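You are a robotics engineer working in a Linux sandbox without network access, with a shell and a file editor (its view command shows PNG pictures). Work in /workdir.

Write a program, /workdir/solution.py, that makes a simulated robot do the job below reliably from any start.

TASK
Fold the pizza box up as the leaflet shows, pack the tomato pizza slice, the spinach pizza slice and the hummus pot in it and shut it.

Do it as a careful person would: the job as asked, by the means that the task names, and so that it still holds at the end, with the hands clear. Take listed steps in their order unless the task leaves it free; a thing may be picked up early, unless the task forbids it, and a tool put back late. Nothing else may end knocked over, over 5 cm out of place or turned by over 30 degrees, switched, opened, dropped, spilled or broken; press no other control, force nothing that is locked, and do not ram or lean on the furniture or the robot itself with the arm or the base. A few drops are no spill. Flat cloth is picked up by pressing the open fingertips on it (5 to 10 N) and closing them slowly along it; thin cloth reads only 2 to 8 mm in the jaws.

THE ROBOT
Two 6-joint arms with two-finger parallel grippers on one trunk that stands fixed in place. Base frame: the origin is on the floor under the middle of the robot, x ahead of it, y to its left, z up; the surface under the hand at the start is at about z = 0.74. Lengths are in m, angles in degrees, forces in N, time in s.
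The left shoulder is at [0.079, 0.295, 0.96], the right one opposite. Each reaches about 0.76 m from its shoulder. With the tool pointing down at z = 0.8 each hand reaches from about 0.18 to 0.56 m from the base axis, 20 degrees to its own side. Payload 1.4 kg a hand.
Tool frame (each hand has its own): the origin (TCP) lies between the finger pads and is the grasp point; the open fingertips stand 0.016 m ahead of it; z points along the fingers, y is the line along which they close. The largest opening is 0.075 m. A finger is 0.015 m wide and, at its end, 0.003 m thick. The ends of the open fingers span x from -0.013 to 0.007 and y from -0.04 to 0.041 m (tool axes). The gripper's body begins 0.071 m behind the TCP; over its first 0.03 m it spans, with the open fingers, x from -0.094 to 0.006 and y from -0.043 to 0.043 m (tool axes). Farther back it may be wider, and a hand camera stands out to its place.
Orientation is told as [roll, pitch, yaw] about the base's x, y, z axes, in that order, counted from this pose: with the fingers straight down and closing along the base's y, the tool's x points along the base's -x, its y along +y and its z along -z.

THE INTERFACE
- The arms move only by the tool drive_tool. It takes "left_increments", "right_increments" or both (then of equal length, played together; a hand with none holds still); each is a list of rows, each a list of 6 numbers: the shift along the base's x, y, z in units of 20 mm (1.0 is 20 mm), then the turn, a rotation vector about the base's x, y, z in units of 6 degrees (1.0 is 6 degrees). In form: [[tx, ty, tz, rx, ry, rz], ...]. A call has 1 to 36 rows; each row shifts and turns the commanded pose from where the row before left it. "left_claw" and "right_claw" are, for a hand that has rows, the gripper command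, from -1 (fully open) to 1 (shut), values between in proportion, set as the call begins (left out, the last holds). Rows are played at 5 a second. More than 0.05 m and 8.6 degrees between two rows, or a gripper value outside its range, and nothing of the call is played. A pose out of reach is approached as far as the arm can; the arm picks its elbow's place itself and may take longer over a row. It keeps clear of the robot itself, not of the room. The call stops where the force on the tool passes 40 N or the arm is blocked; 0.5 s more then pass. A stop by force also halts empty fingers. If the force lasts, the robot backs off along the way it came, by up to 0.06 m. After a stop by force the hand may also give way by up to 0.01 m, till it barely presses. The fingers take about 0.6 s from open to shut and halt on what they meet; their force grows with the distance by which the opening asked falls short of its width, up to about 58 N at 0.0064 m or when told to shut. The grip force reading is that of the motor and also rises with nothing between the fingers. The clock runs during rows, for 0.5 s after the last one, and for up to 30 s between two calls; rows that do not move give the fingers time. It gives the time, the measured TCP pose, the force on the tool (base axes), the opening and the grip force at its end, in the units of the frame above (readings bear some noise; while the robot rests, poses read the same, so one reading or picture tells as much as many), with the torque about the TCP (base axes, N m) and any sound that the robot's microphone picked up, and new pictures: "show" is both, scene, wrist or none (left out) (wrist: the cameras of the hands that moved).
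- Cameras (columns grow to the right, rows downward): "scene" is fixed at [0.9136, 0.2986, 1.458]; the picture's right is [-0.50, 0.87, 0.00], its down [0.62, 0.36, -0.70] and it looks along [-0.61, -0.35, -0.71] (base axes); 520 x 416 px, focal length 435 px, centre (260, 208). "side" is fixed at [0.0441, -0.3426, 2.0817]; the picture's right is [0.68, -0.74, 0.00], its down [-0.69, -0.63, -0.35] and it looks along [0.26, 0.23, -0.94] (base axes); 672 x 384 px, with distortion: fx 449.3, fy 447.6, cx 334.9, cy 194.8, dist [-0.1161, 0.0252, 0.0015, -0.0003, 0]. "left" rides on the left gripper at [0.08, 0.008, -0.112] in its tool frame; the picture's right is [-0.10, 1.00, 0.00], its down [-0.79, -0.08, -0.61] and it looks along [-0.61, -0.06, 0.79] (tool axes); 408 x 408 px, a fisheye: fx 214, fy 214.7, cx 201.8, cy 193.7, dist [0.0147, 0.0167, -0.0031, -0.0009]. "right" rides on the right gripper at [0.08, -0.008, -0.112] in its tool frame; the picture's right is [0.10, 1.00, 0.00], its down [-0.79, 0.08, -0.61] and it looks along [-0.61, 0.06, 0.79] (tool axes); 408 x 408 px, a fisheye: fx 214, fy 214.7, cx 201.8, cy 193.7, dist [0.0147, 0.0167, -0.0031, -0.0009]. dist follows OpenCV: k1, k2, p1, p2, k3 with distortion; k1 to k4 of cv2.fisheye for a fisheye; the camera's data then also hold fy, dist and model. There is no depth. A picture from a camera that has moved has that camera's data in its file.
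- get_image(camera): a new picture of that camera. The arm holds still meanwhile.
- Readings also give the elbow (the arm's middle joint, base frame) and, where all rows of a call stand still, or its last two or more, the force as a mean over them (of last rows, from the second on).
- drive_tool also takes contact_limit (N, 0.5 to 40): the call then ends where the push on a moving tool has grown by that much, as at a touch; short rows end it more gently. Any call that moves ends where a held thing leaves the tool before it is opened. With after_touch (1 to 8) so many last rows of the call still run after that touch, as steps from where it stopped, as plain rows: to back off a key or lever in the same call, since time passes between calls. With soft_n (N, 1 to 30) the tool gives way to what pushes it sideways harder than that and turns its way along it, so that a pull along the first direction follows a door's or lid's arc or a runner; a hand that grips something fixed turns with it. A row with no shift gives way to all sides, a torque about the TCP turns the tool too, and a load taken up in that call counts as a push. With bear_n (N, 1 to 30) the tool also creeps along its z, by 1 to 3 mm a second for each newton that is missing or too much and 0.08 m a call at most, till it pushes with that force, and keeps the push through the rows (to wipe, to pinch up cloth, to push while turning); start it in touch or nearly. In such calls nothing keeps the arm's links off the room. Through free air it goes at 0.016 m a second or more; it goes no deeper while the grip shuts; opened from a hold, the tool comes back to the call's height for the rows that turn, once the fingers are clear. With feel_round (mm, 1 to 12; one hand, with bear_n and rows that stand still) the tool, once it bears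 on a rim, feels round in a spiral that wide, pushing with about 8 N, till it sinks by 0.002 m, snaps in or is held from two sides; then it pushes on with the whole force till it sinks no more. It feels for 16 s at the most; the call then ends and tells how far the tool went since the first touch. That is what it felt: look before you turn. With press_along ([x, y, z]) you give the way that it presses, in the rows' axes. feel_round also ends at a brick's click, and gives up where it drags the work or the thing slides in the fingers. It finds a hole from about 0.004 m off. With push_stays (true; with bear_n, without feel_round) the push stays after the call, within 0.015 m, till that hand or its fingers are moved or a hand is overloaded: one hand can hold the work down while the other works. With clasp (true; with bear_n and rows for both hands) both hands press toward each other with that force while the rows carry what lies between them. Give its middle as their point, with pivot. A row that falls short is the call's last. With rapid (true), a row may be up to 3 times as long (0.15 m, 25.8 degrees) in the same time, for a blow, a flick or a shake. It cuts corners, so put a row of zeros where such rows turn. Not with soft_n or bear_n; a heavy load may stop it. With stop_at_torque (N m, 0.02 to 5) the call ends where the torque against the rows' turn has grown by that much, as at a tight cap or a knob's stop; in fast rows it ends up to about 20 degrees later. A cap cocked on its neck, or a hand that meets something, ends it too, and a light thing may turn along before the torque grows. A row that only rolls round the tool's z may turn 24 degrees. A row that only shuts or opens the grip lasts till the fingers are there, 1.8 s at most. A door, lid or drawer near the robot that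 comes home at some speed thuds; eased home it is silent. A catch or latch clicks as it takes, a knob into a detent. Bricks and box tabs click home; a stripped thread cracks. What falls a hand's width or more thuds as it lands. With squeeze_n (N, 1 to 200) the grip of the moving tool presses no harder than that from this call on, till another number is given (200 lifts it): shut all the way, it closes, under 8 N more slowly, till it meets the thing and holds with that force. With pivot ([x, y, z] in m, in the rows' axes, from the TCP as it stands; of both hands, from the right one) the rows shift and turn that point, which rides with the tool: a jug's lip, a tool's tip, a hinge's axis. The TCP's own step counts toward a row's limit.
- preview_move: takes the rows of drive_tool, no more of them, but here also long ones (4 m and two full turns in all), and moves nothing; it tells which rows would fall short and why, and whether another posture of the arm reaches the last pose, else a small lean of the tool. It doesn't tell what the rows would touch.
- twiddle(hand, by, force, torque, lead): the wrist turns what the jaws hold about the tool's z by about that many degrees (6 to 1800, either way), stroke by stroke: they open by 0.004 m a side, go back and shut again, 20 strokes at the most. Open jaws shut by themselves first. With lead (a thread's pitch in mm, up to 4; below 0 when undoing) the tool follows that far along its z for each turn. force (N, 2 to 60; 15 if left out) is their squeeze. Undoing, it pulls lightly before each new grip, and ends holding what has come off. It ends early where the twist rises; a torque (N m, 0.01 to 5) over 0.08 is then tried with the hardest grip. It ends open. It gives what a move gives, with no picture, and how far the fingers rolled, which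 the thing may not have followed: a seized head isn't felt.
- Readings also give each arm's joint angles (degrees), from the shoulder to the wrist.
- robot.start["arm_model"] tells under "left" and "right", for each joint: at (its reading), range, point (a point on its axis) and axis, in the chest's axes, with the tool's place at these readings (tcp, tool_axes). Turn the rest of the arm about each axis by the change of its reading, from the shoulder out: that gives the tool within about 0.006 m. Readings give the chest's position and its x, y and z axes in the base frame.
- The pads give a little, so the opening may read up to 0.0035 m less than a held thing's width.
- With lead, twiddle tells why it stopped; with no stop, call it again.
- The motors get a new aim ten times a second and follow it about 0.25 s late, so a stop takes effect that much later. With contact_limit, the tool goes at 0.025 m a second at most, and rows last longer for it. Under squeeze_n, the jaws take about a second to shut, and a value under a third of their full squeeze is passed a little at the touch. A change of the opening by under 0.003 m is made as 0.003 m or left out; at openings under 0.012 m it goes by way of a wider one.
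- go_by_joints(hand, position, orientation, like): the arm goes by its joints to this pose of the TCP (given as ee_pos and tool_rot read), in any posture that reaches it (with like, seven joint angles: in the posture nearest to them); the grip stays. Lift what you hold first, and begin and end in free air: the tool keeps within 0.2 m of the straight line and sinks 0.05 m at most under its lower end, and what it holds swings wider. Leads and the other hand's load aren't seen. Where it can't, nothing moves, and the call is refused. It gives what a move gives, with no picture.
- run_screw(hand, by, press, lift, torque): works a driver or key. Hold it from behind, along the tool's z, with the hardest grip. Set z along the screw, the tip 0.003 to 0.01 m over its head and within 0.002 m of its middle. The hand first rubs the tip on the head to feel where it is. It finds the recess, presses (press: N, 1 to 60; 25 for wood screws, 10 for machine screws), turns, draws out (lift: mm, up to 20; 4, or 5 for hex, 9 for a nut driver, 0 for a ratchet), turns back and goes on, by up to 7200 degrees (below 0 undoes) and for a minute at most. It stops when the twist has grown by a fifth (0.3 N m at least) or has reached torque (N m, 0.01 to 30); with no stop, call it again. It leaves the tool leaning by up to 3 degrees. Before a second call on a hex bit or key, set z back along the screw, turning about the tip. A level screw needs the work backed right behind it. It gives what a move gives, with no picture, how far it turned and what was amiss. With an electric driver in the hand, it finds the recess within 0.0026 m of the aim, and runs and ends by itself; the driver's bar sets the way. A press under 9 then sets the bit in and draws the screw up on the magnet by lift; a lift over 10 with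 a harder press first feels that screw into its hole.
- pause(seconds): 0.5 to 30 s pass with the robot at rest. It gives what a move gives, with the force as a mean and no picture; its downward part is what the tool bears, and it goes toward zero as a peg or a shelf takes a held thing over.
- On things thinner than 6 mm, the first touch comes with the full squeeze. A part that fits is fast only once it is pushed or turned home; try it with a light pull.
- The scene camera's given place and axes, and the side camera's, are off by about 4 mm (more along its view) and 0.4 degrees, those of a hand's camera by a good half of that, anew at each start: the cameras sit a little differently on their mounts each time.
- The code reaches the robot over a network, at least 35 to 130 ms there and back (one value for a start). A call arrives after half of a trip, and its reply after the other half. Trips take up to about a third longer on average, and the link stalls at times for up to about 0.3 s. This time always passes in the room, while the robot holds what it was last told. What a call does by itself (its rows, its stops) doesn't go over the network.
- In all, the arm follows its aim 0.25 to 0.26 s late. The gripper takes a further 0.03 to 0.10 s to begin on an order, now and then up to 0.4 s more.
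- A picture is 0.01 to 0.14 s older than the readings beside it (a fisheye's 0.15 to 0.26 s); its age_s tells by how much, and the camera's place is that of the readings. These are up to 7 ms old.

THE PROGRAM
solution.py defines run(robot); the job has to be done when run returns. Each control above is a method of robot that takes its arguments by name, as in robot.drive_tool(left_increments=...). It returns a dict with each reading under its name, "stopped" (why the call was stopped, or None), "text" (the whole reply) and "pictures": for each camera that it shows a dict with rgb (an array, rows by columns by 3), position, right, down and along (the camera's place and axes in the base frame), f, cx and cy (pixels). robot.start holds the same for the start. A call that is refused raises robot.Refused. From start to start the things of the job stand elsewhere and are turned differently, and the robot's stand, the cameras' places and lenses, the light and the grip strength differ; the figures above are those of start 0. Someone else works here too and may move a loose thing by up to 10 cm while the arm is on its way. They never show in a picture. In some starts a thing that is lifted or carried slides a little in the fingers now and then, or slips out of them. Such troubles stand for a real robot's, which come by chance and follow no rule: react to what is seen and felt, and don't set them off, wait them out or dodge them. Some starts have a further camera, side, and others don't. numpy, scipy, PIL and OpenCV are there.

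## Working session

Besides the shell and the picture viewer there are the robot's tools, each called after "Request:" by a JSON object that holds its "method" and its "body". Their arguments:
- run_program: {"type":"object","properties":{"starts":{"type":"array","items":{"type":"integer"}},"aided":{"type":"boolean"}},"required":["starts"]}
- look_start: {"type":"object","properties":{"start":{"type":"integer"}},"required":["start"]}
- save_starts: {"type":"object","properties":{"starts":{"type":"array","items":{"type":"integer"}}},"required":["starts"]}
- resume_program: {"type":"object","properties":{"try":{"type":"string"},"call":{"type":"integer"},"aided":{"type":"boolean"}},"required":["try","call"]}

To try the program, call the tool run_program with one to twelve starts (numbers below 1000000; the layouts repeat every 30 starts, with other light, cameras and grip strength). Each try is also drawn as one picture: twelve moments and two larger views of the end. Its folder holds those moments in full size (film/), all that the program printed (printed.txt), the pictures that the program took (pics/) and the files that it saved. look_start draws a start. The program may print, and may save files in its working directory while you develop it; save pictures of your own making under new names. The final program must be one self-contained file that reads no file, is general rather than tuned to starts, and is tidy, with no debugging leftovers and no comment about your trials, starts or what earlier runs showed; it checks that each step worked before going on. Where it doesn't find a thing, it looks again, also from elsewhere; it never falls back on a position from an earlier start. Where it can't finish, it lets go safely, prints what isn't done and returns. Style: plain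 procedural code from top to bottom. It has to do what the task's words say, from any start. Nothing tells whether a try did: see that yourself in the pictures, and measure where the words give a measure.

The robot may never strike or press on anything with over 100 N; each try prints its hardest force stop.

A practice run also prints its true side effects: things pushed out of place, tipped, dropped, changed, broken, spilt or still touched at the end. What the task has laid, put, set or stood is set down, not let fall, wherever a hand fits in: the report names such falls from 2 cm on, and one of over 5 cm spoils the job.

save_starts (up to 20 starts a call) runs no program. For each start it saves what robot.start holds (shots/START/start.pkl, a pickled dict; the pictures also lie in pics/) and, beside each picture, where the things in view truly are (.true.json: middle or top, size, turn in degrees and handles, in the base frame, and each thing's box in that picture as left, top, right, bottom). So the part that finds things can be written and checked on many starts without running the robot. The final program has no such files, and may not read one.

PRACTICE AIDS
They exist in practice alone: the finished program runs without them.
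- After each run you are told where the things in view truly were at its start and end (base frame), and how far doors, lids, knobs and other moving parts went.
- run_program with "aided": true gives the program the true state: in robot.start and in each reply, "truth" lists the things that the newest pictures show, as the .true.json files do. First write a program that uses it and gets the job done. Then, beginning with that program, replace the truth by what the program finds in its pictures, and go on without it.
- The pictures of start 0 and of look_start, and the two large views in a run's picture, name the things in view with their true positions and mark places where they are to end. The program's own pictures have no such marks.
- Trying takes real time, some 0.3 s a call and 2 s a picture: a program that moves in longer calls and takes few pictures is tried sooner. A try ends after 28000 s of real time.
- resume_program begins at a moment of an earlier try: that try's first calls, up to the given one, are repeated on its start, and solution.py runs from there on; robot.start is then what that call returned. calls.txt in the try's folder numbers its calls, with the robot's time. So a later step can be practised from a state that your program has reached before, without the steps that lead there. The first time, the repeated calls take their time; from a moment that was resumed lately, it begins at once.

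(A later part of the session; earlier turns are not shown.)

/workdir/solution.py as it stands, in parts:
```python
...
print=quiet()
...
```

```bash
cd /workdir && cat src/d_fold.py
```

```text
from dev import *

CREASE = 0.0042 / 0.157        # N m for each degree of spring and metre of crease
LENGTH = {"far side": 157, "near side": 157, "far wing": 140, "near wing": 140, "flap": 164}

def crease_frame(name, along):
    parent, point, axis, _ = PANELS[name]
    out = np.cross([0, 0, 1.0], axis)
    T = pose(point + np.abs(axis) * along / 1000, np.stack([out, -axis, [0, 0, 1]], 1))
    return world["box"] @ panel_poses(world["angles"])[parent] @ T

def wrench(T, at_, force):
    return np.r_[force, np.cross(T[:3, :3] @ at_, force)]

def stiffness(hand, at_):
    T, J = forward(hand, read_joints(hand))
    Jp = J[:3] + np.cross(J[3:].T, T[:3, :3] @ at_).T
    return np.linalg.inv(Jp @ (Jp / STIFFNESS).T)

def first_lift(hand, name, along, yaw, top, L=49, inset=2, squeeze=17, press=24, step=6, slack=11):
    R0 = tool_matrix(0, 0, yaw); wide = (L * cosd(world['angles'][name]) + inset + slack) / 1000
    def frame():
        C = crease_frame(name, along)
        R = world["box"][:3, :3] @ R0
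        return C, R, -np.sign(R[:, 1] @ C[:3, 0])
    def G(z, w=wide):
        C, R, inner = frame()
        return tip_pose(apply(C, mm(-inset, 0, z + 1.3)), turn(2.3 * C[:3, 1]) @ R, inner, w)
    move(hand, G(70), G(25), opening=wide, squeeze_n=200); look(hand)
    move(hand, G(8), step=0.01); settle(hand, G(8)); move(hand, G(0), step=0.003, push=[0, 0, 0])
    follow(hand, [G(0)] * 3, push=[0, 0, -12])
    follow(hand, [G(0, wide - slack / 1000 * f) for f in (0, .25, .5, .75, 1, 1, 1)], push=[0, 0, -12], opening=0, squeeze_n=9)
    T = true_pose(hand)
    follow(hand, [T] * 4, push=[0, 0, -press]); follow(hand, [T] * 2, push=[0, 0, -press], opening=0, squeeze_n=squeeze); peek(hand, "gripped")
    C, R, inner = frame(); T0 = true_pose(hand)
    pivot = apply(T0, [0, inner * world["reply"][hand + "_opening"] / 2, TIP])
    for a in range(step, top + 1, step):
        w = world["reply"][hand + "_opening"]
        ok = follow(hand, [tip_pose(pivot, turn(-C[:3, 1] * (a - f * step)) @ T0[:3, :3], inner, w) for f in (.67, .33, 0)],
                    push=[0, 0, -press + max(0, a - 18) * 0.3], push_at=(0, inner * w / 2, TIP))
        if not ok or world["reply"][hand + "_opening"] < 0.02: break
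    peek(hand, f"rolled {a}")
    T = true_pose(hand); w = world["reply"][hand + "_opening"]
    follow(hand, [T] * 3 + [pose([0, 0, z]) @ T for z in (.002, .004, .006)], push=[0, 0, 0], opening=min(w + 0.008, WIDEST), squeeze_n=200)
    play({hand: [world[hand]["command"]] * 2}, {hand: WIDEST})
    move(hand, T @ pose([0, 0, -0.045]), G(70)); look(hand)

def hold(hand, u, v, R=None, press=25):
    s = 1 if hand == "right" else -1
    if R is None: R = RM(0, [35 * s, 0, 0])
    G = lambda z: tp((u, v, z + 2.6 + 2), R)
    move(hand, G(90), opening=0, squeeze_n=200); look(hand)
    move(hand, G(10)); settle(hand, G(10), within=0.002); move(hand, G(0), step=0.004, push=[0, 0, 0])
    follow(hand, [G(0)] * 4, push=[0, 0, -press / 2]); counter(hand, [0, 0, -press]); look(hand, tag="held")

def counter(hand, force):
    arm = world[hand]; T = true_pose(hand); force = world["box"][:3, :3] @ force
    push = wrench(T, [0, 0, TIP], force); joints = true_joints(hand)
    arm["push"] = push
    play({hand: [forward(hand, joints - arm["offset"] + arm["lag"].mean(0) + (1 + FLEX) * give(hand, joints, push))[0]]})

def unhold(hand, up=90):
    T = true_pose(hand)
    follow(hand, [T] * 4 + [pose([0, 0, z]) @ T for z in (.003, .008)], push=[0, 0, 0])
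    move(hand, pose([0, 0, up / 1000]) @ T)

def moment(a, s, length):
    return CREASE * length / 1000 * max(0, min(a - s, a - 0.66 * (a - 20)))

def bear(hand, poses, forces, at_, rows=4, gain=0.4, tag="", **options):
    extra = np.zeros(3)
    for k in range(0, len(poses), rows):
        if not follow(hand, poses[k:k + rows], push=[f + extra for f in forces[k:k + rows]], push_at=at_, **options): raise SystemExit
        T = true_pose(hand); e = apply(poses[k:k + rows][-1], at_) - apply(T, at_)
        d = np.clip(stiffness(hand, at_) @ e * gain, -1, 1); extra += d; world[hand]["push"] += wrench(T, at_, d)
        B = world["box"][:3, :3].T
        peek(hand, f"{tag} at {where(hand, at_ * 1000)} err {(B @ e * 1000).round(1)} F {(B @ world[hand]['push'][:3]).round(1)}")

def sweep(hand, name, along, R0, L, top, extra_moment=lambda a: 0, yields=0.88):
    def frame():
        C = crease_frame(name, along); R = turn(4 * C[:3, 1]) @ world["box"][:3, :3] @ R0
        return C, R, np.sign(R[:, 1] @ C[:3, 0])
    C, R, outer = frame()
    at_ = mm(7 if abs(R0[2, 0]) > 0.1 else 0, outer * 37.5, 16); bias = 0
    def G(r, z): return pose(apply(C, mm(r + bias, 0, z)) - R @ at_, R)
    def here(): return apply(inverse(C) @ true_pose(hand), at_)[[0, 2]] * 1000 - [bias, 0]
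    def go(spots, forces, **options):
        if not follow(hand, [G(*p) for p in spots], push=[C[:3, :3] @ [f[0], 0, f[1]] for f in forces], push_at=at_, **options): raise SystemExit
    def way(a): return np.array([cosd(a), sind(a)])
    s = world["angles"][name]; edge = L * way(s) + 1.3 * way(s - 90)
    z0 = max(0.0, edge[1] - 14); lap = edge[1] - z0
    move(hand, G(edge[0] + 9, 70), opening=WIDEST, squeeze_n=200); look(hand); C, R, outer = frame()
    move(hand, G(edge[0] + 9, z0 + 1), step=0.01); settle(hand, G(edge[0] + 9, z0), within=0.002)
    grip = min(3.8, 1.5 + 2.5 * cosd(s))
    go([(r, z0) for r in np.linspace(edge[0] + 9, edge[0], 4)] + [(edge[0], z0)] * 4, [(0, 0)] * 3 + [(-grip * f, 0) for f in (.3, .6, 1, 1, 1)], ramp=1)
    if s < 35: bias = float(np.clip(here()[0] - edge[0], -6, 3))
    peek(hand, f"{name} touched, bias {bias:.1f} at {here().round(1)} lap {lap:.1f}")
    def state():
        r, z = here()
        if r > 1.3: return np.degrees(np.arctan2(z + lap, r) + 1.3 / L), min(L - lap, max(z, L - lap - 6)) if r < 8 else L - lap
        return np.degrees(np.arctan2(z, r) + 1.3 / np.hypot(r, z)), np.hypot(r, z)
    def spot(a, c): return L * way(a) + 1.3 * way(a - 90) - [0, lap] if a < 90 else c * way(a) + 1.3 * way(a - 90)
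    def force(a, c, extra):
        M = yields * LENGTH[name] * np.clip((a - s + 4) / (21 + 0.56 * s), 0, 1) + extra_moment(a) * 1000
        if a < 90:
            F = max(M / L / max(sind(a), 0.85), grip * (a < 60)) + extra * sind(a)
            return np.array([-F, np.clip((M / L + extra - F * sind(a)) / max(cosd(a), 0.5), -0.3 * F, 0.3 * F)])
        return (M / c + extra) * way(a + 90) - way(a) * np.clip(1 + (c - L + 10) * 0.4, 0.5, 3)
    extra = 0
    for _ in range(40):
        a, c = state()
        if a > top - 2 or extra > 2.9: break
        step = min(11, max(4, (top - a) * 0.6))
        rows = [a + step * f for f in (.33, .67, 1)]
        go([spot(x, c) for x in rows], [force(x, c, extra) for x in rows], ramp=2)
        gone = state()[0] - a
        extra = np.clip(extra * 0.95 + (step * 0.8 - gone) * 0.06, -2, 3)
        if _ % 3 == 2: peek(hand, f"{state()[0]:.0f} at {here().round(1)} x {extra:.1f} F {np.linalg.norm(world[hand]['push'][:3]):.1f}")
    a, c = state(); back = np.linspace(a, max(0.64 * (a - 17) - 2, 60), 7)[1:]
    go([spot(x, c) for x in back], [force(x, c, 0) * k for x, k in zip(back, np.linspace(.6, 0, 6))], ramp=1)
    r, z = spot(back[-1], c); bias = 0
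    move(hand, G(r + 12, z + 6), G(r + 14, 90), step=0.01); look(hand, tag="swept")

def ear(hand, side, end, top=159, squeeze=16, start=0, z=31):
    su, sv = (1 if side == "far" else -1), (1 if end == "front" else -1)
    name = f"{side} {end} ear"; d = 44 if su > 0 else 33
    def G(a, z, out=0):
        way = 90 * sv + su * sv * a
        return tp((su * (91.5 + out) + d * cosd(way), sv * 78.3 + d * sind(way), z), RM(way - 180 * (su > 0)))
    lean = 36 * cosd(world["angles"][side + " side"]) + d * sind(start - world["angles"].get(name, 0))
    move(hand, G(start, 100, lean), opening=0.05, squeeze_n=200); move(hand, G(start, 68, lean)); look(hand)
    move(hand, G(start, z + 1, lean), step=0.01); settle(hand, G(start, z, lean), within=0.002); peek(hand, f"  down {where(hand)}")
    follow(hand, [G(start, z, lean * f) for f in (1, 1, 1, .7, .4, 0, 0)], opening=0, squeeze_n=squeeze); peek(hand, f"  pinched {where(hand)}")
    for a0, a1 in ((start, 55), (55, 110), (110, top)):
        follow(hand, [G(a, z) for a in np.linspace(a0, a1, 8)[1:]]); peek(hand, f"  twist {a1} {where(hand)}")
    follow(hand, [G(a, z) for a in np.linspace(top, 92, 10)[1:]]); peek(hand, f"  back {where(hand)}")
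    follow(hand, [G(92, z)] * 3, opening=0.02, squeeze_n=200)
    move(hand, G(92, 100)); look(hand, tag="ear")

def sounds(): return [l for l in world['reply']['text'].split('\n') if 'ound' in l or 'click' in l] or ''

def front(hand="left", u=-5, tilt=0, upto=99):
    B = world["box"][:3, :3]
    def G(v, z, lean, w): return tp((u, v, z), RM(0, [0, -tilt, 0], [-lean, 0, 0]), (0, -w / 2, 16))
    move(hand, G(196, 70, 30, 0), opening=0, squeeze_n=200); move(hand, G(196, 30, 30, 0)); look(hand)
    move(hand, G(196, 5, 30, 0), step=0.008); settle(hand, G(196, 3, 30, 0), within=0.002); peek(hand, f"down {where(hand)}")
    way = np.array([(196, 3, 30, 0, 0, 0), (183, 3, 30, 0, -1, 0), (179, 15, 30, 0, -1.5, 0), (174, 29, 30, 0, -2, 0), (168, 39.5, 30, 0, -2.3, 0), (152, 58.5, 30, 0, -2.5, 0), (130, 75, 30, 0, -2.3, -.4),
                    (105, 84, 30, 20, -2.1, -1), (77, 84, 32, 40, -2.1, -2), (59, 76, 34, 58, -2, -3.5), (49, 65, 35, 58, -1.8, -5), (44, 53, 35, 56, -1.5, -7), (43, 45, 28, 48, -2, -8),
                    (43, 37, 16, 45, -3, -8), (45, 31, 4, 42, -3, -7)])
    extra = np.zeros(3)
    for a, b in zip(way, way[1:upto]):
        for again in range(3):
            rows = [a + (b - a) * f for f in ((1, 1, 1) if again else (.25, .5, .75, 1))]
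            poses = [G(*r[:4]) for r in rows]; at_ = mm(0, -b[3] / 2, 16)
            follow(hand, poses, push=[B @ [0, *r[4:]] + extra for r in rows], push_at=at_, opening=b[3] / 1000)
            T = true_pose(hand); e = apply(poses[-1], at_) - apply(T, at_)
            d = np.clip(stiffness(hand, at_) @ e * 0.5, -1.5, 1.5); extra += d; world[hand]["push"] += wrench(T, at_, d)
            peek(hand, f"aim {b[:2]} at {where(hand, at_ * 1000)} F {(B.T @ world[hand]['push'][:3]).round(1)} {sounds()}")
            if e[2] > -0.005 or b[0] > 70 and b[1] > 20: break
    if upto < 99: return
    save('rolled')
    close_wall(hand, u)

def close_wall(hand, u):
    def G(v, z): return tp((u, v, z), RM(0))
    def st(tag): peek(hand, f"{tag} {where(hand)} {sounds()}")
    follow(hand, [G(66, 30)] * 3, push=world["box"][:3, :3] @ [0, -1, -3]); st("upright")
    play({hand: [world[hand]["command"]] * 8}, {hand: 0}, squeeze_n=14); st("closed")
    T = true_pose(hand); z = where(hand)[2]
    follow(hand, [G(77, z)] * 4); st("centred"); save('closed')
    for f in (8, 14, 20, 24, 27):
        follow(hand, [G(77, where(hand)[2])] * 4, push=[0, 0, -f]); st(f"press {f}")
        if where(hand)[2] < 8: break
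    T = true_pose(hand)
    follow(hand, [T] * 4); follow(hand, [T] * 4, opening=0.035, squeeze_n=200); st("opened")
    move(hand, pose([0, 0, 0.08]) @ T); look(hand)

def rehold(hand, press=22):
    if abs(world[hand]["push"][2]) < 5:
        T = true_pose(hand); follow(hand, [T] * 4, push=[0, 0, -press])

def ways(hand, way, u=-5, tilt=0, tol=5):
    B = world["box"][:3, :3]; way = np.array(way, float)
    def G(v, z, lean, w): return tp((u, v, z), RM(0, [0, -tilt, 0], [-lean, 0, 0]), (0, -w / 2, 16))
    extra = np.zeros(3)
    for a, b in zip(way, way[1:]):
        for again in range(3):
            rows = [a + (b - a) * f for f in ((1, 1, 1) if again else (.25, .5, .75, 1))]
            poses = [G(*r[:4]) for r in rows]; at_ = mm(0, -b[3] / 2, 16)
            ok = follow(hand, poses, push=[B @ [0, *r[4:]] + extra for r in rows], push_at=at_, opening=b[3] / 1000)
            T = true_pose(hand); e = apply(poses[-1], at_) - apply(T, at_)
            d = np.clip(stiffness(hand, at_) @ e * 0.5, -1.5, 1.5); extra += d
            peek(hand, f"aim {b[:2]} at {where(hand, at_ * 1000)} F {(B.T @ world[hand]['push'][:3]).round(1)} {sounds()}")
            if ok: world[hand]["push"] += wrench(T, at_, d)
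            else: rehold("right")
            if e[2] > -tol / 1000: break
        if e[2] < -0.012: print('stuck'); return
def FG(v, z, lean, w, u=-5): return tp((u, v, z), RM(0, [-lean, 0, 0]), (0, -w / 2, 16))

def arc(f): return np.array([81.5 + 49.1 * cosd(f), 1.3 + 49.1 * sind(f)])
def prebend(hand="left", u=-5, to=98, deep=0):
    a = world["angles"]; f0 = a["front"]; al0 = f0 + a["top"] + a["inner"]; B = world["box"][:3, :3]
    def G(f, al, back=0): return tp((u, *(arc(f) + back * np.array([cosd(al), sind(al)]))), RM(0, [al - 90, 0, 0]))
    def st(tag): peek(hand, f"{tag} {where(hand)} {sounds()}")
    move(hand, G(f0, al0, 75), opening=0.036, squeeze_n=200); look(hand)
    move(hand, G(f0, al0, -deep), step=0.01); settle(hand, G(f0, al0, -deep)); st(f"in {arc(f0).round(1)}")
    follow(hand, [G(f0, al0, -deep)] * 5, opening=0); st("clamped")
    fs, als = np.linspace(f0, 3, 13)[1:], np.linspace(al0, to + 3, 13)[1:]
    bear(hand, [G(f, al, -deep) for f, al in zip(fs, als)], [B @ [0, sind(f), -cosd(f)] * min(6, 2 + (f0 - f) * 0.2) for f in fs], mm(0, 0, 16), tag="bend")
    fs, als = np.linspace(3, 40, 9)[1:], np.linspace(to + 3, 95, 9)[1:]
    bear(hand, [G(f, al, -deep) for f, al in zip(fs, als)], [B @ [0, sind(f), -cosd(f)] * (4 - f * 0.14) for f in fs], mm(0, 0, 16), tag="back")
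    follow(hand, [G(40, 95)] * 3, opening=0.036); st("open")
    move(hand, G(40, 95, 75)); look(hand, tag="prebent")

def on_inner(f, t, i, c, off=1.3):
    al = f + t + i
    return arc(f) + 6.8 * np.array([cosd(f + t), sind(f + t)]) + c * np.array([cosd(al), sind(al)]) + off * np.array([sind(al), -cosd(al)])
def roll(hand="left", u=-5):
    f0 = world["angles"]["front"]; B = world["box"][:3, :3]
    def G(v, z, lean, w): return tp((u, v, z), RM(0, [-lean, 0, 0]), (0, w / 2, 16))
    def st(tag): peek(hand, f"{tag} {where(hand, (0, world['reply'][hand + '_opening'] * 500, 16))} {sounds()}")
    def tip(f): return np.array([81.5, 1.3]) + 41 * np.array([cosd(f), sind(f)]) + (1.3 + 8 * sind(max(0, 50 - f))) * np.array([sind(f), -cosd(f)])
    def go(rows, forces):
        for again in range(3):
            ok = follow(hand, [G(*r) for r in rows], push=[B @ [0, *f] for f in forces], push_at=mm(0, rows[-1][3] / 2, 16), opening=rows[-1][3] / 1000)
            if ok: break
            rehold("right"); rows, forces = rows[-1:] * 3, forces[-1:] * 3
        st(f"aim {np.round(rows[-1])}")
    s = tip(f0) + [10, -2]
    move(hand, G(s[0] + 45, s[1] + 60, 40, 75), opening=0.075, squeeze_n=200); move(hand, G(*s, 40, 75), step=0.01); st("beside")
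    for fs in np.linspace(f0, 91, 16).reshape(4, 4):
        go([(*tip(f), 40, 75) for f in fs], [np.array([-sind(f), cosd(f)]) * np.interp(f, [f0, 80, 91], [1, 4, 5]) for f in fs])
    way = np.array([(82.8, 42, 40, 75, -5, 0), (82.8, 42, 40, 50, -5, -.5), (82.8, 41, 20, 44, -5, -3), (82.8, 40, 2, 41, -4.5, -5), (82.8, 30, 0, 36, -3, -9), (82.8, 22, 0, 29, -2, -9), (82.8, 17, 0, 22, -1, -9)])
    for a, b in zip(way, way[1:]):
        rows = [a + (b - a) * f for f in (.2, .4, .6, .8, 1)]
        go([r[:4] for r in rows], [r[4:] for r in rows])
    save('straddled')
    T = tp((u, 78, where(hand)[2]), RM(0))
    follow(hand, [T] * 8, opening=0, squeeze_n=14, push=[0, 0, -3]); st("closed")
    follow(hand, [tp((u, 78, where(hand)[2]), RM(0))] * 5, opening=0, squeeze_n=25, push=[0, 0, -10]); st("pressed")
    T = true_pose(hand)
    follow(hand, [T] * 4); follow(hand, [T] * 4, opening=0.035, squeeze_n=200); st("opened")
    move(hand, pose([0, 0, 0.08]) @ T); look(hand, tag="rolled")

def drag(hand, shift, spin=0):
    G = lambda z: tp((0, 78, z), RM(0))
    move(hand, G(90), opening=0.04, squeeze_n=200); look(hand)
    move(hand, G(30), step=0.01); settle(hand, G(30), within=0.002)
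    follow(hand, [G(30)] * 5, opening=0, squeeze_n=40); peek(hand, f"pinched {where(hand)}")
    T = true_pose(hand); M = pose(world["box"][:3, :3] @ mm(*shift, 0)) @ about(world["box"][:3, 3], [0, 0, spin])
    move(hand, M @ T, step=0.008); settle(hand, M @ T, within=0.002); world["box"] = M @ world["box"]; peek(hand, f"dragged {where(hand)}")
    follow(hand, [M @ T] * 3, opening=0.04, squeeze_n=200); move(hand, G(100)); look(hand, tag="dragged")

def RT(v, z, lean, w=0, tilt=0, u=0): return tp((u, v, z), RM(0, [0, -tilt, 0], [lean, 0, 0]), (0, w / 2 + 2, 16))
def raise_lid(hand="right"):
    def G(t, r): return RT(-81.5 - r * cosd(t), 1.3 + r * sind(t), np.interp(t, [20, 55], [28, 45]), tilt=np.interp(r, [100, 200], [0, 8]))
    move(hand, G(16, 262), opening=0, squeeze_n=200); move(hand, G(11, 250)); look(hand)
    move(hand, G(0.9, 234), step=0.01); settle(hand, G(0.7, 234), within=0.002)
    follow(hand, [G(0.7, r) for r in np.linspace(234, 211, 6)[1:]], push=world['box'][:3, :3] @ [0, 1.5, 0]); peek(hand, f"under {where(hand)}")
    way = np.array([(0.7, 211, .5), (15, 208, 1), (30, 201, 1), (45, 185, 1), (58, 150, 1.2), (70, 110, 1.6), (82, 75, 2.4), (94, 62, 3.2), (99, 62, 4)])
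    for a, b in zip(way, way[1:]):
        rows = [a + (b - a) * f for f in np.linspace(0, 1, 7)[1:]]
        follow(hand, [G(*r[:2]) for r in rows], push=[world["box"][:3, :3] @ [0, sind(r[0]), cosd(r[0])] * r[2] for r in rows]); peek(hand, f"{b[:2]} {where(hand)}")
    follow(hand, [G(t, r) for t, r in np.linspace((92, 62), (48, 80), 10)], ramp=8); peek(hand, f"back {where(hand)}")
    move(hand, G(42, 130)); look(hand, tag="raised")

def both(paths, pushes, **options):
    commands = {}
    for hand, path in paths.items():
        wrenches = [wrench(T, [0, 0, TIP], world["box"][:3, :3] @ f) for T, f in zip(path, pushes[hand])]
        commands[hand] = command_rows(hand, path, wrenches)[0]; commands[hand] += commands[hand][-1:]; world[hand]["push"] = wrenches[-1]
    return play(commands, **options)

def shut_lid():
    B = world["box"][:3, :3]
    def LT(v, z, lean): return tp((0, v, z), RM(0, [-lean, 0, 0]), (0, -2, 16))
    move("left", LT(110, 110, 33), opening=0, squeeze_n=200); move("left", LT(85, 75, 33)); look("left")
    move("left", LT(77.5, 61, 33), step=0.008); settle("left", LT(77.5, 60, 33)); move("left", LT(77.5, 53, 33), step=0.003, push=[0, 0, 0])
    follow("left", [LT(77.5, 54, 33)] * 4, push=B @ [0, -2, -12]); peek("left", f"holding {where('left')}")
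    way = np.array([(-165, 105, 48, 0, 0), (-135, 102, 48, .5, .2), (-105, 112, 48, 1.3, .3), (-72, 117, 47, 2, 0), (-48, 109, 44, 2, -1), (-28, 91, 38, 1.4, -2), (-19.5, 75.5, 33, 1, -2.3)])
    move("right", RT(-190, 100, 48, 75), opening=WIDEST); move("right", RT(*way[0, :3], 75)); look("right")
    for k, (a, b) in enumerate(zip(way, way[1:])):
        if k == 5: follow("left", [true_pose("left")] * 3); move("left", LT(90, 62, 33), LT(135, 80, 25), step=0.01)
        rows = [a + (b - a) * f for f in np.linspace(0, 1, 6)[1:]]
        follow("right", [RT(*r[:3], 75) for r in rows], push=[B @ [0, *r[3:]] for r in rows], push_at=mm(0, 37.5, 16)); peek("right", f"{b[:2]} {where('right', (0, 39.5, 16))} {where('right', (0, -37.5, 16))}")
    look("left", tag="lowered"); save("lowered")

def raise_back(hand="right", top=104, pull=3.5):
    B = world["box"][:3, :3]; at_ = mm(0, 0, 30)
    def G(t, back=0): return tp((0, -81.5 - 202.7 * cosd(t), 1.3 + 202.7 * sind(t)), RM(0, [20 - 0.52 * t, 0, 0]), (0, 0, 30 + back))
    move(hand, G(0, 70), opening=0.06, squeeze_n=200); look(hand)
    move(hand, G(0, 1), step=0.01); settle(hand, G(0), within=0.002); peek(hand, f"around {where(hand)}")
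    follow(hand, [G(0)] * 6, opening=0, squeeze_n=30); peek(hand, f"pinched {where(hand)}")
    def F(t): return B @ (np.array([0, -cosd(t), sind(t)]) * pull + np.array([0, sind(t), cosd(t)]) * min(0.9, t / 40))
    for ts in np.linspace(2, top, 40).reshape(8, 5):
        follow(hand, [G(t) for t in ts], push=[F(t) for t in ts], push_at=at_); peek(hand, f"{ts[-1]:.0f} {where(hand, (0, 0, 30))}")
    ts = np.linspace(top, 55, 14)[1:]
    follow(hand, [G(t) for t in ts], ramp=12); peek(hand, f"back {where(hand, (0, 0, 30))}")
    follow(hand, [G(55)] * 3, opening=0.06, squeeze_n=200)
    move(hand, G(55, 70)); look(hand, tag="raised")

def on_lid(b, lam, r, off=1.3):
    t = b + lam
    return np.array([-81.5 - 49.3 * cosd(b) - r * cosd(t) - off * sind(t), 1.3 + 49.3 * sind(b) + r * sind(t) - off * cosd(t)])
def steps(hand, way, G, at_, n=5, tag=""):
    way = np.array(way, float); B = world["box"][:3, :3]
    for a, b in zip(way, way[1:]):
        rows = [a + (b - a) * f for f in np.linspace(0, 1, n + 1)[1:]]
        follow(hand, [G(*r[:-2]) for r in rows], push=[B @ [0, *r[-2:]] for r in rows], push_at=at_); peek(hand, f"{tag}{b.round()} {where(hand, at_ * 1000)}")
def raise_lid(hand="right"):
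    def G(v, z, lean): return RT(v, z, lean, tilt=np.interp(v, [-280, -150], [8, 0]))
    move(hand, G(-333, 73, 28), opening=0, squeeze_n=200); move(hand, G(-327, 49, 28)); look(hand)
    move(hand, G(-315, 5, 28), step=0.01); settle(hand, G(-315, 4, 28), within=0.002)
    way = [(-315, 4, 28, 0, 0), (-293, 4, 28, 1.5, 0), (-283, 55, 28, .3, 1), (-255, 100, 33, .5, .9), (-205, 120, 42, .8, .6), (-170, 105, 44, 1, .3), (-148, 55, 44, 1, .3), (-138, 28, 44, 1, .3)]
    way += [(*on_lid(b, l, 17), 44 - b * 0.15, f * sind(b + l * 0.6), f * cosd(b + l * 0.6)) for b, l, f in ((25, 48, 2), (45, 38, 2.5), (65, 36, 3), (80, 36, 3.5), (93, 36, 4.2))]
    steps(hand, way, G, mm(0, 2, 16))
    follow(hand, [G(*way[-1][:3])] * 10, push=world["box"][:3, :3] @ [0, *way[-1][3:]]); peek(hand, "dwelt")
    steps(hand, [way[-1], (*on_lid(70, 32, 17), 30, 1.5, 0), (*on_lid(40, 32, 17), 36, 0, 0), (-175, 50, 36, 0, 0), (-215, 150, 25, 0, 0)], G, mm(0, 2, 16))
    look(hand, tag="raised")

def raise_back(hand="right", top=97, pull=4):
    B = world["box"][:3, :3]; at_ = mm(0, 0, 30)
    def G(t, lean, back=0): return tp((-20, -81.5 - 202.7 * cosd(t), 1.3 + 202.7 * sind(t)), RM(0, [0, -30, 0], [lean, 0, 0]), (0, 0, 30 + back))
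    def F(t, pull, lift): return B @ (np.array([0, -cosd(t), sind(t)]) * pull + np.array([0, sind(t), cosd(t)]) * lift)
    move(hand, G(0, 15, 80), opening=0.066, squeeze_n=200); look(hand)
    move(hand, G(0, 15, 2), step=0.01); settle(hand, G(0, 15, 1), within=0.002); peek(hand, f"around {where(hand)}")
    follow(hand, [G(0, 15)] * 6, opening=0, squeeze_n=30); peek(hand, f"pinched {where(hand)}")
    way = np.array([(0, 15, pull, 0), (20, 8, pull, .6), (45, -2, pull, .9), (70, -12, pull, 1), (top, -22, pull, 1.2), (top, -22, pull, 1.2), (70, -28, 2, 0), (48, -52, 2, -1), (48, -25, 1, -.5), (48, -5, 0, 0)])
    for a, b in zip(way, way[1:]):
        rows = [a + (b - a) * f for f in np.linspace(0, 1, 10)[1:]]
        follow(hand, [G(*r[:2]) for r in rows], push=[F(r[0], *r[2:]) for r in rows], push_at=at_); peek(hand, f"{b} {where(hand, (0, 0, 30))}")
    follow(hand, [G(48, -5)] * 3, opening=0.06, squeeze_n=200)
    move(hand, G(48, -5, 55)); look(hand, tag="raised")

def LT(v, z, lean): return tp((0, v, z), RM(0, [0, -8, 0], [-lean, 0, 0]), (0, -2, 16))
def FT(v, z, lean, w): return tp((0, v, z), RM(0, [lean, 0, 0]), (0, w / 2 + 2, 16))
def lower_lid():
    B = world["box"][:3, :3]
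    move("left", LT(125, 110, 33), opening=0, squeeze_n=200); move("left", LT(110, 55, 33)); look("left")
    move("left", LT(92, 38, 33), LT(83.5, 38, 33), step=0.006); counter("left", [0, -0.5, 0]); peek("left", f"holding {where('left')}")
    move("right", FT(-272, 205, 15, 0), opening=0, squeeze_n=200); look("right"); move("right", FT(-265, 130, 20, 0), FT(-246, 87, 26, 0))
    way = [(-246, 87, 26, 0, 0, 0), (-214, 131, 33, 0, .3, .3), (-166, 164, 38, 0, .4, .2), (-122, 181, 40, 0, .5, .1), (*on_lid(70, 7, 70), 42, 0, .8, -.5), (*on_lid(72, 7, 70), 45, 75, 1, 0)]
    way += [(*on_lid(90, l, 70), lean, 75, 2.3 * cosd(l + 10), -2.3 * sind(l + 10)) for l, lean in ((14, 46), (30, 46), (45, 44), (56, 42))]
    way = np.array(way)
    for a, b in zip(way, way[1:]):
        rows = [a + (b - a) * f for f in np.linspace(0, 1, 7)[1:]]
        follow("left", [LT(83.5, 38, 33)], push=B @ [0, -0.3 - 0.5 * b[4], 0], rest=0)
        follow("right", [FT(*r[:4]) for r in rows], push=[B @ [0, *r[4:]] for r in rows], push_at=mm(0, b[3] / 2, 16), opening=b[3] / 1000)
        peek("right", f"{b.round()} {where('right', (0, b[3] / 2 + 2, 16))} {where('right', (0, -b[3] / 2, 16))}")
    save("lowered")

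def tuck():
    B = world["box"][:3, :3]
    def RG(beta, r=78): return FT(*on_lid(90, 90 - beta, r), beta + 10, 75)
    def st(tag): peek("left", f"{tag} L {where('left', (0, -2, 16))} {(B.T @ world['left']['push'][:3]).round(1)} R {where('right', (0, 39.5, 16))} {where('right', (0, -37.5, 16))}")
    follow("right", [RG(34, r) for r in (72, 74, 76, 78)], push=B @ [0, 1.5, -1.8], push_at=mm(0, 37.5, 16)); st("rear")
    follow("right", [RG(34)] * 2, push=B @ [0, 1, -1.8], push_at=mm(0, 37.5, 16))
    follow("left", [true_pose("left")] * 3); move("left", LT(100, 40, 33), LT(125, 70, 20), step=0.01); st("left off")
    follow("right", [RG(b) for b in np.linspace(34, 19, 7)[1:]], push=B @ [0, 0.6, -2], push_at=mm(0, 37.5, 16)); st("19")
    look("left"); save("ready")
def tuck2():
    B = world["box"][:3, :3]
    def RG(beta, r=78): return FT(*on_lid(90, 90 - beta, r), beta + 10, 75)
    def st(tag): peek("left", f"{tag} L {where('left', (0, -2, 16))} {(B.T @ world['left']['push'][:3]).round(1)} R {where('right', (0, 39.5, 16))} {where('right', (0, -37.5, 16))}")
    way = np.array([(125, 70, 19, 0, 0), (103, 68, 19, 0, 0), (92, 68, 19, 1.5, 0), (82, 70, 19, 3, .3), (74, 72, 19, 4.5, .6), (68, 73, 19, 5.5, .7), (68, 73, 19, 5.5, .7), (69, 64, 15.5, 5.5, .7), (70, 57, 12.5, 5.5, .7), (70, 57, 9, 4, 1.5), (85, 62, 8, 0, 2)])
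    extra = 0
    for a, b in zip(way, way[1:]):
        rows = [a + (b - a) * f for f in (.25, .5, .75, 1)]
        both({"left": [LT(r[0], r[1], 20) for r in rows], "right": [RG(r[2]) for r in rows]},
             {"left": [np.array([0, -r[3] - extra * (r[3] > 0), 0]) for r in rows], "right": [np.array([0, r[3] + extra * (r[3] > 0) + 0.3, -2 - r[4]]) for r in rows]})
        e = where("left", (0, -2, 16))[1] - b[0] - (where("right", (0, 39.5, 16))[1] - on_lid(90, 90 - b[2], 78)[0])
        if b[3] > 0: extra = float(np.clip(extra + e * 0.1, -2, 3))
        st(f"{b} e {e:.1f}")
    save("tucked")
    move("left", LT(110, 110, 20))
    for beta, f in ((5, 5), (2, 7), (0, 8)):
        follow("right", [RG(beta)] * 4, push=B @ [0, 0.5, -f], push_at=mm(0, 37.5, 16)); st(f"press {f}")
    follow("right", [RG(0)] * 3); move("right", pose(B @ [0, -0.008, 0.004]) @ RG(0), pose([0, 0, 0.09]) @ RG(0), step=0.01); st("off")
    world["robot"].pause(seconds=10); st("later")
```

```bash
cd /workdir && cat solution.py; cat tmp/logs.py tmp/q.sh tmp/p.sh tmp/mont.py tmp/lay.py; ls runs | tr '\n' ' '; ls shots/0 shots/0/pics; python3 tmp/lay.py
```

```text
import sys; sys.path.insert(0,'/workdir/src')
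from d_fold import *
print=quiet()
def run(robot):
    dev_start(robot,'/workdir/runs/062_start28/raised.pkl'); world['strict']=True; world['wide']=True
    lower_lid(); tuck(); tuck2()
    dump()
import pickle,glob,sys
sys.path.insert(0,'/workdir/src')
from dev import *
def entries(runs):
    for r in runs:
        for f in glob.glob(f'/workdir/runs/{r:03d}_*/log.pkl'):
            for k,e in enumerate(pickle.load(open(f,'rb'))): yield r,k,e
if __name__=='__main__':
    ims=[]
    for r,k,e in entries(range(25,66)):
        if e['tag']: print(r,k,e['hand'],e['tag'],end=' | ')
        if (r,e['tag']) in ((37,'swept'),(38,'ear'),(40,'scooped'),(40,'prebent'),(43,'rolled'),(56,'swept'),(62,'raised')) or (r==65 and e['hand']=='left'):
            im=e['view']['picture']['rgb'][:300,:,::-1].copy(); cv2.putText(im,f"{r} {k} {e['tag']}",(3,14),0,0.5,(0,0,255),1); ims.append(im)
    print(len(ims))
    ims=[ims[i] for i in (1,3,6,7,8,11,12,13,14)]
    cv2.imwrite('/workdir/tmp/a.png',np.vstack([np.hstack(ims[i:i+3]) for i in (0,3,6)]))
#!/bin/bash
/workdir/tmp/p.sh 900 300 | grep -v '^look  ' | sed -E -e 's/ w [07][0-9.]* g.*//' -e 's/ +/ /g' | tail -n ${1:-30} | cut -c1-${2:-200}
#!/bin/bash
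# print the newest run's output, compactly
d=$(ls -d /workdir/runs/* | tail -1); sed -e 's/np.float64//g' -e "s/'//g" -e 's/, 0.741\]/]/' $d/out.txt | head -${1:-200} | cut -c1-${2:-220}
import sys,cv2,numpy as np
# usage: mont.py cols scale file[:x0,y0,x1,y1] ...
cols=int(sys.argv[1]); sc=float(sys.argv[2]); ims=[]
for f in sys.argv[3:]:
    f,_,c=f.partition(':'); im=cv2.imread(f)
    if c: x0,y0,x1,y1=map(int,c.split(',')); im=im[y0:y1,x0:x1]
    im=cv2.resize(im,None,fx=sc,fy=sc,interpolation=cv2.INTER_CUBIC); cv2.putText(im,f.split('/')[-1][:-4],(3,14),0,0.5,(0,0,255),1); ims.append(im)
H=max(i.shape[0] for i in ims);W=max(i.shape[1] for i in ims)
ims=[cv2.copyMakeBorder(i,0,H-i.shape[0],0,W-i.shape[1],0) for i in ims]
while len(ims)%cols: ims.append(ims[0]*0)
cv2.imwrite('/workdir/tmp/a.png',np.vstack([np.hstack(ims[r:r+cols]) for r in range(0,len(ims),cols)]))
import json,glob,numpy as np
def truth(s):
    d={}
    for f in sorted(glob.glob(f'/workdir/shots/{s}/pics/*.true.json')):
        j=json.load(open(f))
        for t in (j if isinstance(j,list) else j['things']):
            if t['name']=='leaflet' and t['centre'][1]>0.3: continue
            d.setdefault(t['name'],t)
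    return d
if __name__=='__main__':
  for s in range(30):
    d=truth(s); b=d['pizza box']; g=lambda n:(d[n]['centre'][:2],int(d[n]['yaw'])) if n in d else None
    print(s,b['centre'][:2],int((b['yaw'])%360-180),'leaf',g('leaflet'),'T',g('tomato pizza slice'),'S',g('spinach pizza slice'),'H',g('hummus pot')[0] if g('hummus pot') else None,'rack',g('drying block'))
003_start0 004_start0 004_start5 005_start0 006_start0 007_start0 008_start0 009_start0 010_start0 011_start0 012_start0 013_start0 014_start0 015_start0 016_start0 017_start0 018_start0 019_start0 020_start0 021_start0 022_start28 023_start28 024_start28 025_start28 026_start28 027_start28 028_start28 029_start28 030_start28 031_start28 032_start28 033_start28 034_start28 035_start28 036_start28 037_start28 038_start28 039_start28 040_start28 041_start28 042_start28 043_start28 044_start28 045_start28 046_start28 047_start28 048_start28 049_start28 050_start28 051_start28 052_start28 053_start28 054_start28 055_start28 056_start28 057_start28 058_start28 059_start28 060_start28 061_start28 062_start28 063_start28 064_start28 065_start28 shots/0:
pics
start.pkl

shots/0/pics:
000_left.json
000_left.png
000_left.true.json
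000_right.json
000_right.png
000_right.true.json
000_scene.json
000_scene.png
000_scene.true.json
000_side.json
000_side.png
000_side.true.json
0 [0.342, -0.09] -11 leaf None T ([0.26, 0.268], 170) S ([0.411, 0.136], -100) H [0.58, 0.241] rack ([0.425, 0.308], -90)
1 [0.458, -0.256] -16 leaf None T ([0.575, 0.103], 177) S ([0.463, 0.088], 120) H [0.353, 0.138] rack None
2 [0.433, -0.16] 18 leaf None T ([0.351, 0.131], -61) S ([0.591, 0.051], -79) H [0.64, -0.034] rack None
3 [0.407, -0.19] -5 leaf None T ([0.272, 0.158], 161) S ([0.474, 0.101], -12) H [0.616, 0.213] rack None
4 [0.491, -0.015] 22 leaf None T ([0.382, 0.283], -16) S ([0.521, 0.248], -113) H [0.633, 0.173] rack None
5 [0.397, -0.103] 21 leaf None T ([0.259, 0.2], 24) S ([0.404, 0.176], 72) H [0.589, 0.119] rack ([0.425, 0.308], -90)
6 [0.467, -0.195] -17 leaf None T ([0.413, 0.104], 150) S ([0.582, 0.051], -97) H [0.722, 0.125] rack None
7 [0.459, -0.171] -20 leaf None T ([0.36, 0.145], -29) S ([0.687, 0.049], 29) H [0.591, 0.056] rack None
8 [0.424, -0.109] 20 leaf None T ([0.349, 0.16], -122) S ([0.502, 0.089], -116) H [0.645, 0.088] rack None
9 [0.452, -0.178] -11 leaf None T ([0.363, 0.098], 111) S ([0.496, 0.054], -104) H [0.601, 0.039] rack ([0.525, 0.158], -90)
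10 [0.498, -0.061] 5 leaf None T ([0.418, 0.335], -42) S ([0.636, 0.198], 4) H [0.441, 0.215] rack None
11 [0.367, -0.184] 9 leaf None T ([0.42, 0.155], -94) S ([0.541, 0.013], 45) H [0.601, 0.128] rack None
12 [0.511, -0.16] -21 leaf None T ([0.342, 0.173], 49) S ([0.495, 0.155], -18) H [0.624, 0.238] rack None
13 [0.488, -0.26] 9 leaf None T ([0.54, 0.026], 126) S ([0.686, -0.092], -175) H [0.653, 0.013] rack None
14 [0.429, -0.143] -39 leaf None T ([0.331, 0.203], 167) S ([0.458, 0.129], -101) H [0.589, 0.051] rack ([0.475, 0.258], -90)
15 [0.363, -0.054] 15 leaf None T ([0.342, 0.187], -78) S ([0.25, 0.279], -95) H [0.462, 0.172] rack None
16 [0.474, -0.191] -8 leaf None T ([0.316, 0.094], 41) S ([0.451, 0.049], -80) H [0.309, 0.248] rack ([0.475, 0.258], -90)
17 [0.4, -0.163] 9 leaf None T ([0.333, 0.171], 178) S ([0.435, 0.13], -134) H [0.595, 0.078] rack None
18 [0.464, -0.076] -11 leaf None T ([0.352, 0.223], 156) S ([0.751, 0.155], -111) H [0.64, 0.117] rack ([0.525, 0.258], -90)
19 [0.503, -0.166] 0 leaf None T ([0.398, 0.042], 162) S ([0.504, 0.083], -33) H [0.64, 0.05] rack None
20 [0.453, -0.101] 7 leaf None T ([0.373, 0.178], -4) S ([0.525, 0.131], -103) H [0.601, 0.21] rack None
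21 [0.339, -0.117] -14 leaf None T ([0.302, 0.148], -65) S ([0.447, 0.133], 21) H [0.57, 0.214] rack None
22 [0.411, 0.02] -7 leaf None T ([0.315, 0.29], -130) S ([0.534, 0.253], -93) H [0.688, 0.189] rack None
23 [0.428, -0.204] -24 leaf None T ([0.379, 0.079], -173) S ([0.566, 0.077], 176) H [0.717, 0.188] rack None
24 [0.509, -0.148] -27 leaf None T ([0.4, 0.105], 125) S ([0.59, 0.11], -100) H [0.741, 0.125] rack ([0.575, 0.208], -90)
25 [0.476, -0.189] -1 leaf None T ([0.337, 0.105], 10) S ([0.475, 0.074], -115) H [0.62, 0.035] rack None
26 [0.434, -0.175] -24 leaf None T ([0.307, 0.162], 53) S ([0.509, 0.075], -88) H [0.605, 0.158] rack None
27 [0.471, -0.19] -4 leaf None T ([0.321, 0.158], -88) S ([0.345, 0.068], -112) H [0.519, 0.144] rack ([0.475, 0.258], -90)
28 [0.387, -0.124] 4 leaf None T ([0.326, 0.181], -153) S ([0.573, 0.091], 11) H [0.711, 0.115] rack None
29 [0.452, -0.122] -24 leaf None T ([0.383, 0.239], -170) S ([0.574, 0.12], 164) H [0.374, 0.123] rack None
```

```bash
cd /workdir && python3 tmp/mont.py 4 0.75 $(for s in 0 1 4 6 9 13 14 16 18 22 24 27; do echo shots/$s/pics/000_scene.png; done) && cat shots/0/pics/000_scene.true.json | head -c 2500; python3 -c "
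import pickle;s=pickle.load(open('shots/0/start.pkl','rb'));print(s.keys());print({k:(v if k!='rgb' else v.shape) for k,v in s['pictures']['scene'].items()})"; for s in $(seq 0 29); do ls shots/$s/pics | grep -c side.png; done | tr '\n' ' '
```

```text
{"time_s": 0.0, "things": [{"name": "pizza box", "centre": [0.342, -0.09, 0.741], "size": [0.183, 0.163, 0.003], "yaw": 169.0, "tilt": 0, "foot_top_z": [0.74, 0.743], "box": [183, 175, 290, 254]}, {"name": "tomato pizza slice", "centre": [0.26, 0.268, 0.748], "size": [0.048, 0.104, 0.016], "yaw": 170.0, "tilt": 0, "foot_top_z": [0.74, 0.756], "box": [375, 226, 431, 265]}, {"name": "pizza box inside", "top": [0.342, -0.092, 0.743], "size": [0.156, 0.126], "yaw": 169.0}, {"name": "spinach pizza slice", "centre": [0.411, 0.136, 0.748], "size": [0.048, 0.104, 0.016], "yaw": -100.0, "tilt": 0, "foot_top_z": [0.74, 0.756], "box": [290, 248, 339, 296]}, {"name": "hummus pot", "centre": [0.58, 0.241, 0.75], "size": [0.052, 0.052, 0.021], "yaw": 59.0, "tilt": 0, "foot_top_z": [0.74, 0.761], "box": [314, 349, 346, 382]}, {"name": "pan support", "centre": [0.359, 0.294, 0.781], "size": [0.068, 0.012, 0.074], "yaw": 90.0, "tilt": 2, "foot_top_z": [0.743, 0.82], "box": [389, 254, 427, 291]}, {"name": "pan support", "centre": [0.403, 0.294, 0.781], "size": [0.068, 0.012, 0.074], "yaw": 90.0, "tilt": 2, "foot_top_z": [0.743, 0.82], "box": [381, 271, 421, 306]}, {"name": "pan support", "centre": [0.447, 0.294, 0.781], "size": [0.068, 0.012, 0.074], "yaw": 90.0, "tilt": 2, "foot_top_z": [0.743, 0.82], "box": [372, 289, 413, 328]}, {"name": "pizza box right side", "centre": [0.228, -0.068, 0.741], "moves": "turns", "axis": [0.19, 0.98, 0.0], "pivot": [0.253, -0.073, 0.741], "now": 0.0, "shut_open": [90.0, 0.0], "box": [240, 166, 302, 205]},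 {"name": "drying block", "centre": [0.425, 0.308, 0.752], "size": [0.06, 0.176, 0.024], "yaw": -90.0, "tilt": 0, "foot_top_z": [0.74, 0.764], "box": [363, 269, 428, 364]}, {"name": "pizza box right front ear", "centre": [0.249, 0.037, 0.741], "handles": [[0.258, 0.059, 0.741]], "moves": "turns", "axis": [0.98, -0.19, 0.0], "pivot": [0.243, 0.009, 0.741], "now": -0.0, "shut_open": [90.0, 0.0], "box": [290, 195, 320, 217]}, {"name": "pan support", "centre": [0.491, 0.294, 0.781], "size": [0.068, 0.012, 0.074], "yaw": 90.0, "tilt": 2, "foot_top_z": [0.743, 0.82], "box": [363, 308, 406, 348]}, {"name": "pizza box right back ear", "centre": [0.208, -0.172, 0.741], "handles": [[0.208, -0.193, 0.741]], "moves": "turns", "axis": [-0.98, 0.19, 0.0], "pivot": [0.213, -0.145, 0.741], "now": 0.0, "shut_open": [90.0, 0.0], "box": [224, 159, 252, 175]}, {"name": "pizza box front wall", "centre": [0.363, 0.014, 0.741], "moves": "turns", "axis": [0.98, dict_keys(['stopped', 'text', 't', 'left_ee_pos', 'left_tool_rot', 'left_force', 'left_wrist_torque', 'left_opening', 'left_grasp_force', 'left_joint angles', 'left_elbow', 'right_ee_pos', 'right_tool_rot', 'right_force', 'right_wrist_torque', 'right_opening', 'right_grasp_force', 'right_joint angles', 'right_elbow', 'chest position', 'chest axes', 'pictures', 'arm_model'])
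{'position': array([0.9136, 0.2986, 1.458 ]), 'right': array([-0.5  ,  0.866,  0.   ]), 'down': array([ 0.6168,  0.3561, -0.702 ]), 'along': array([-0.6079, -0.351 , -0.7122]), 'f': 434.7, 'cx': 260.0, 'cy': 208.0, 'age_s': 0.104, 'rgb': (416, 520, 3)}
1 1 1 1 1 1 1 1 1 1 1 1 1 1 1 1 1 1 1 1 1 1 1 1 1 1 1 1 1 1 
```

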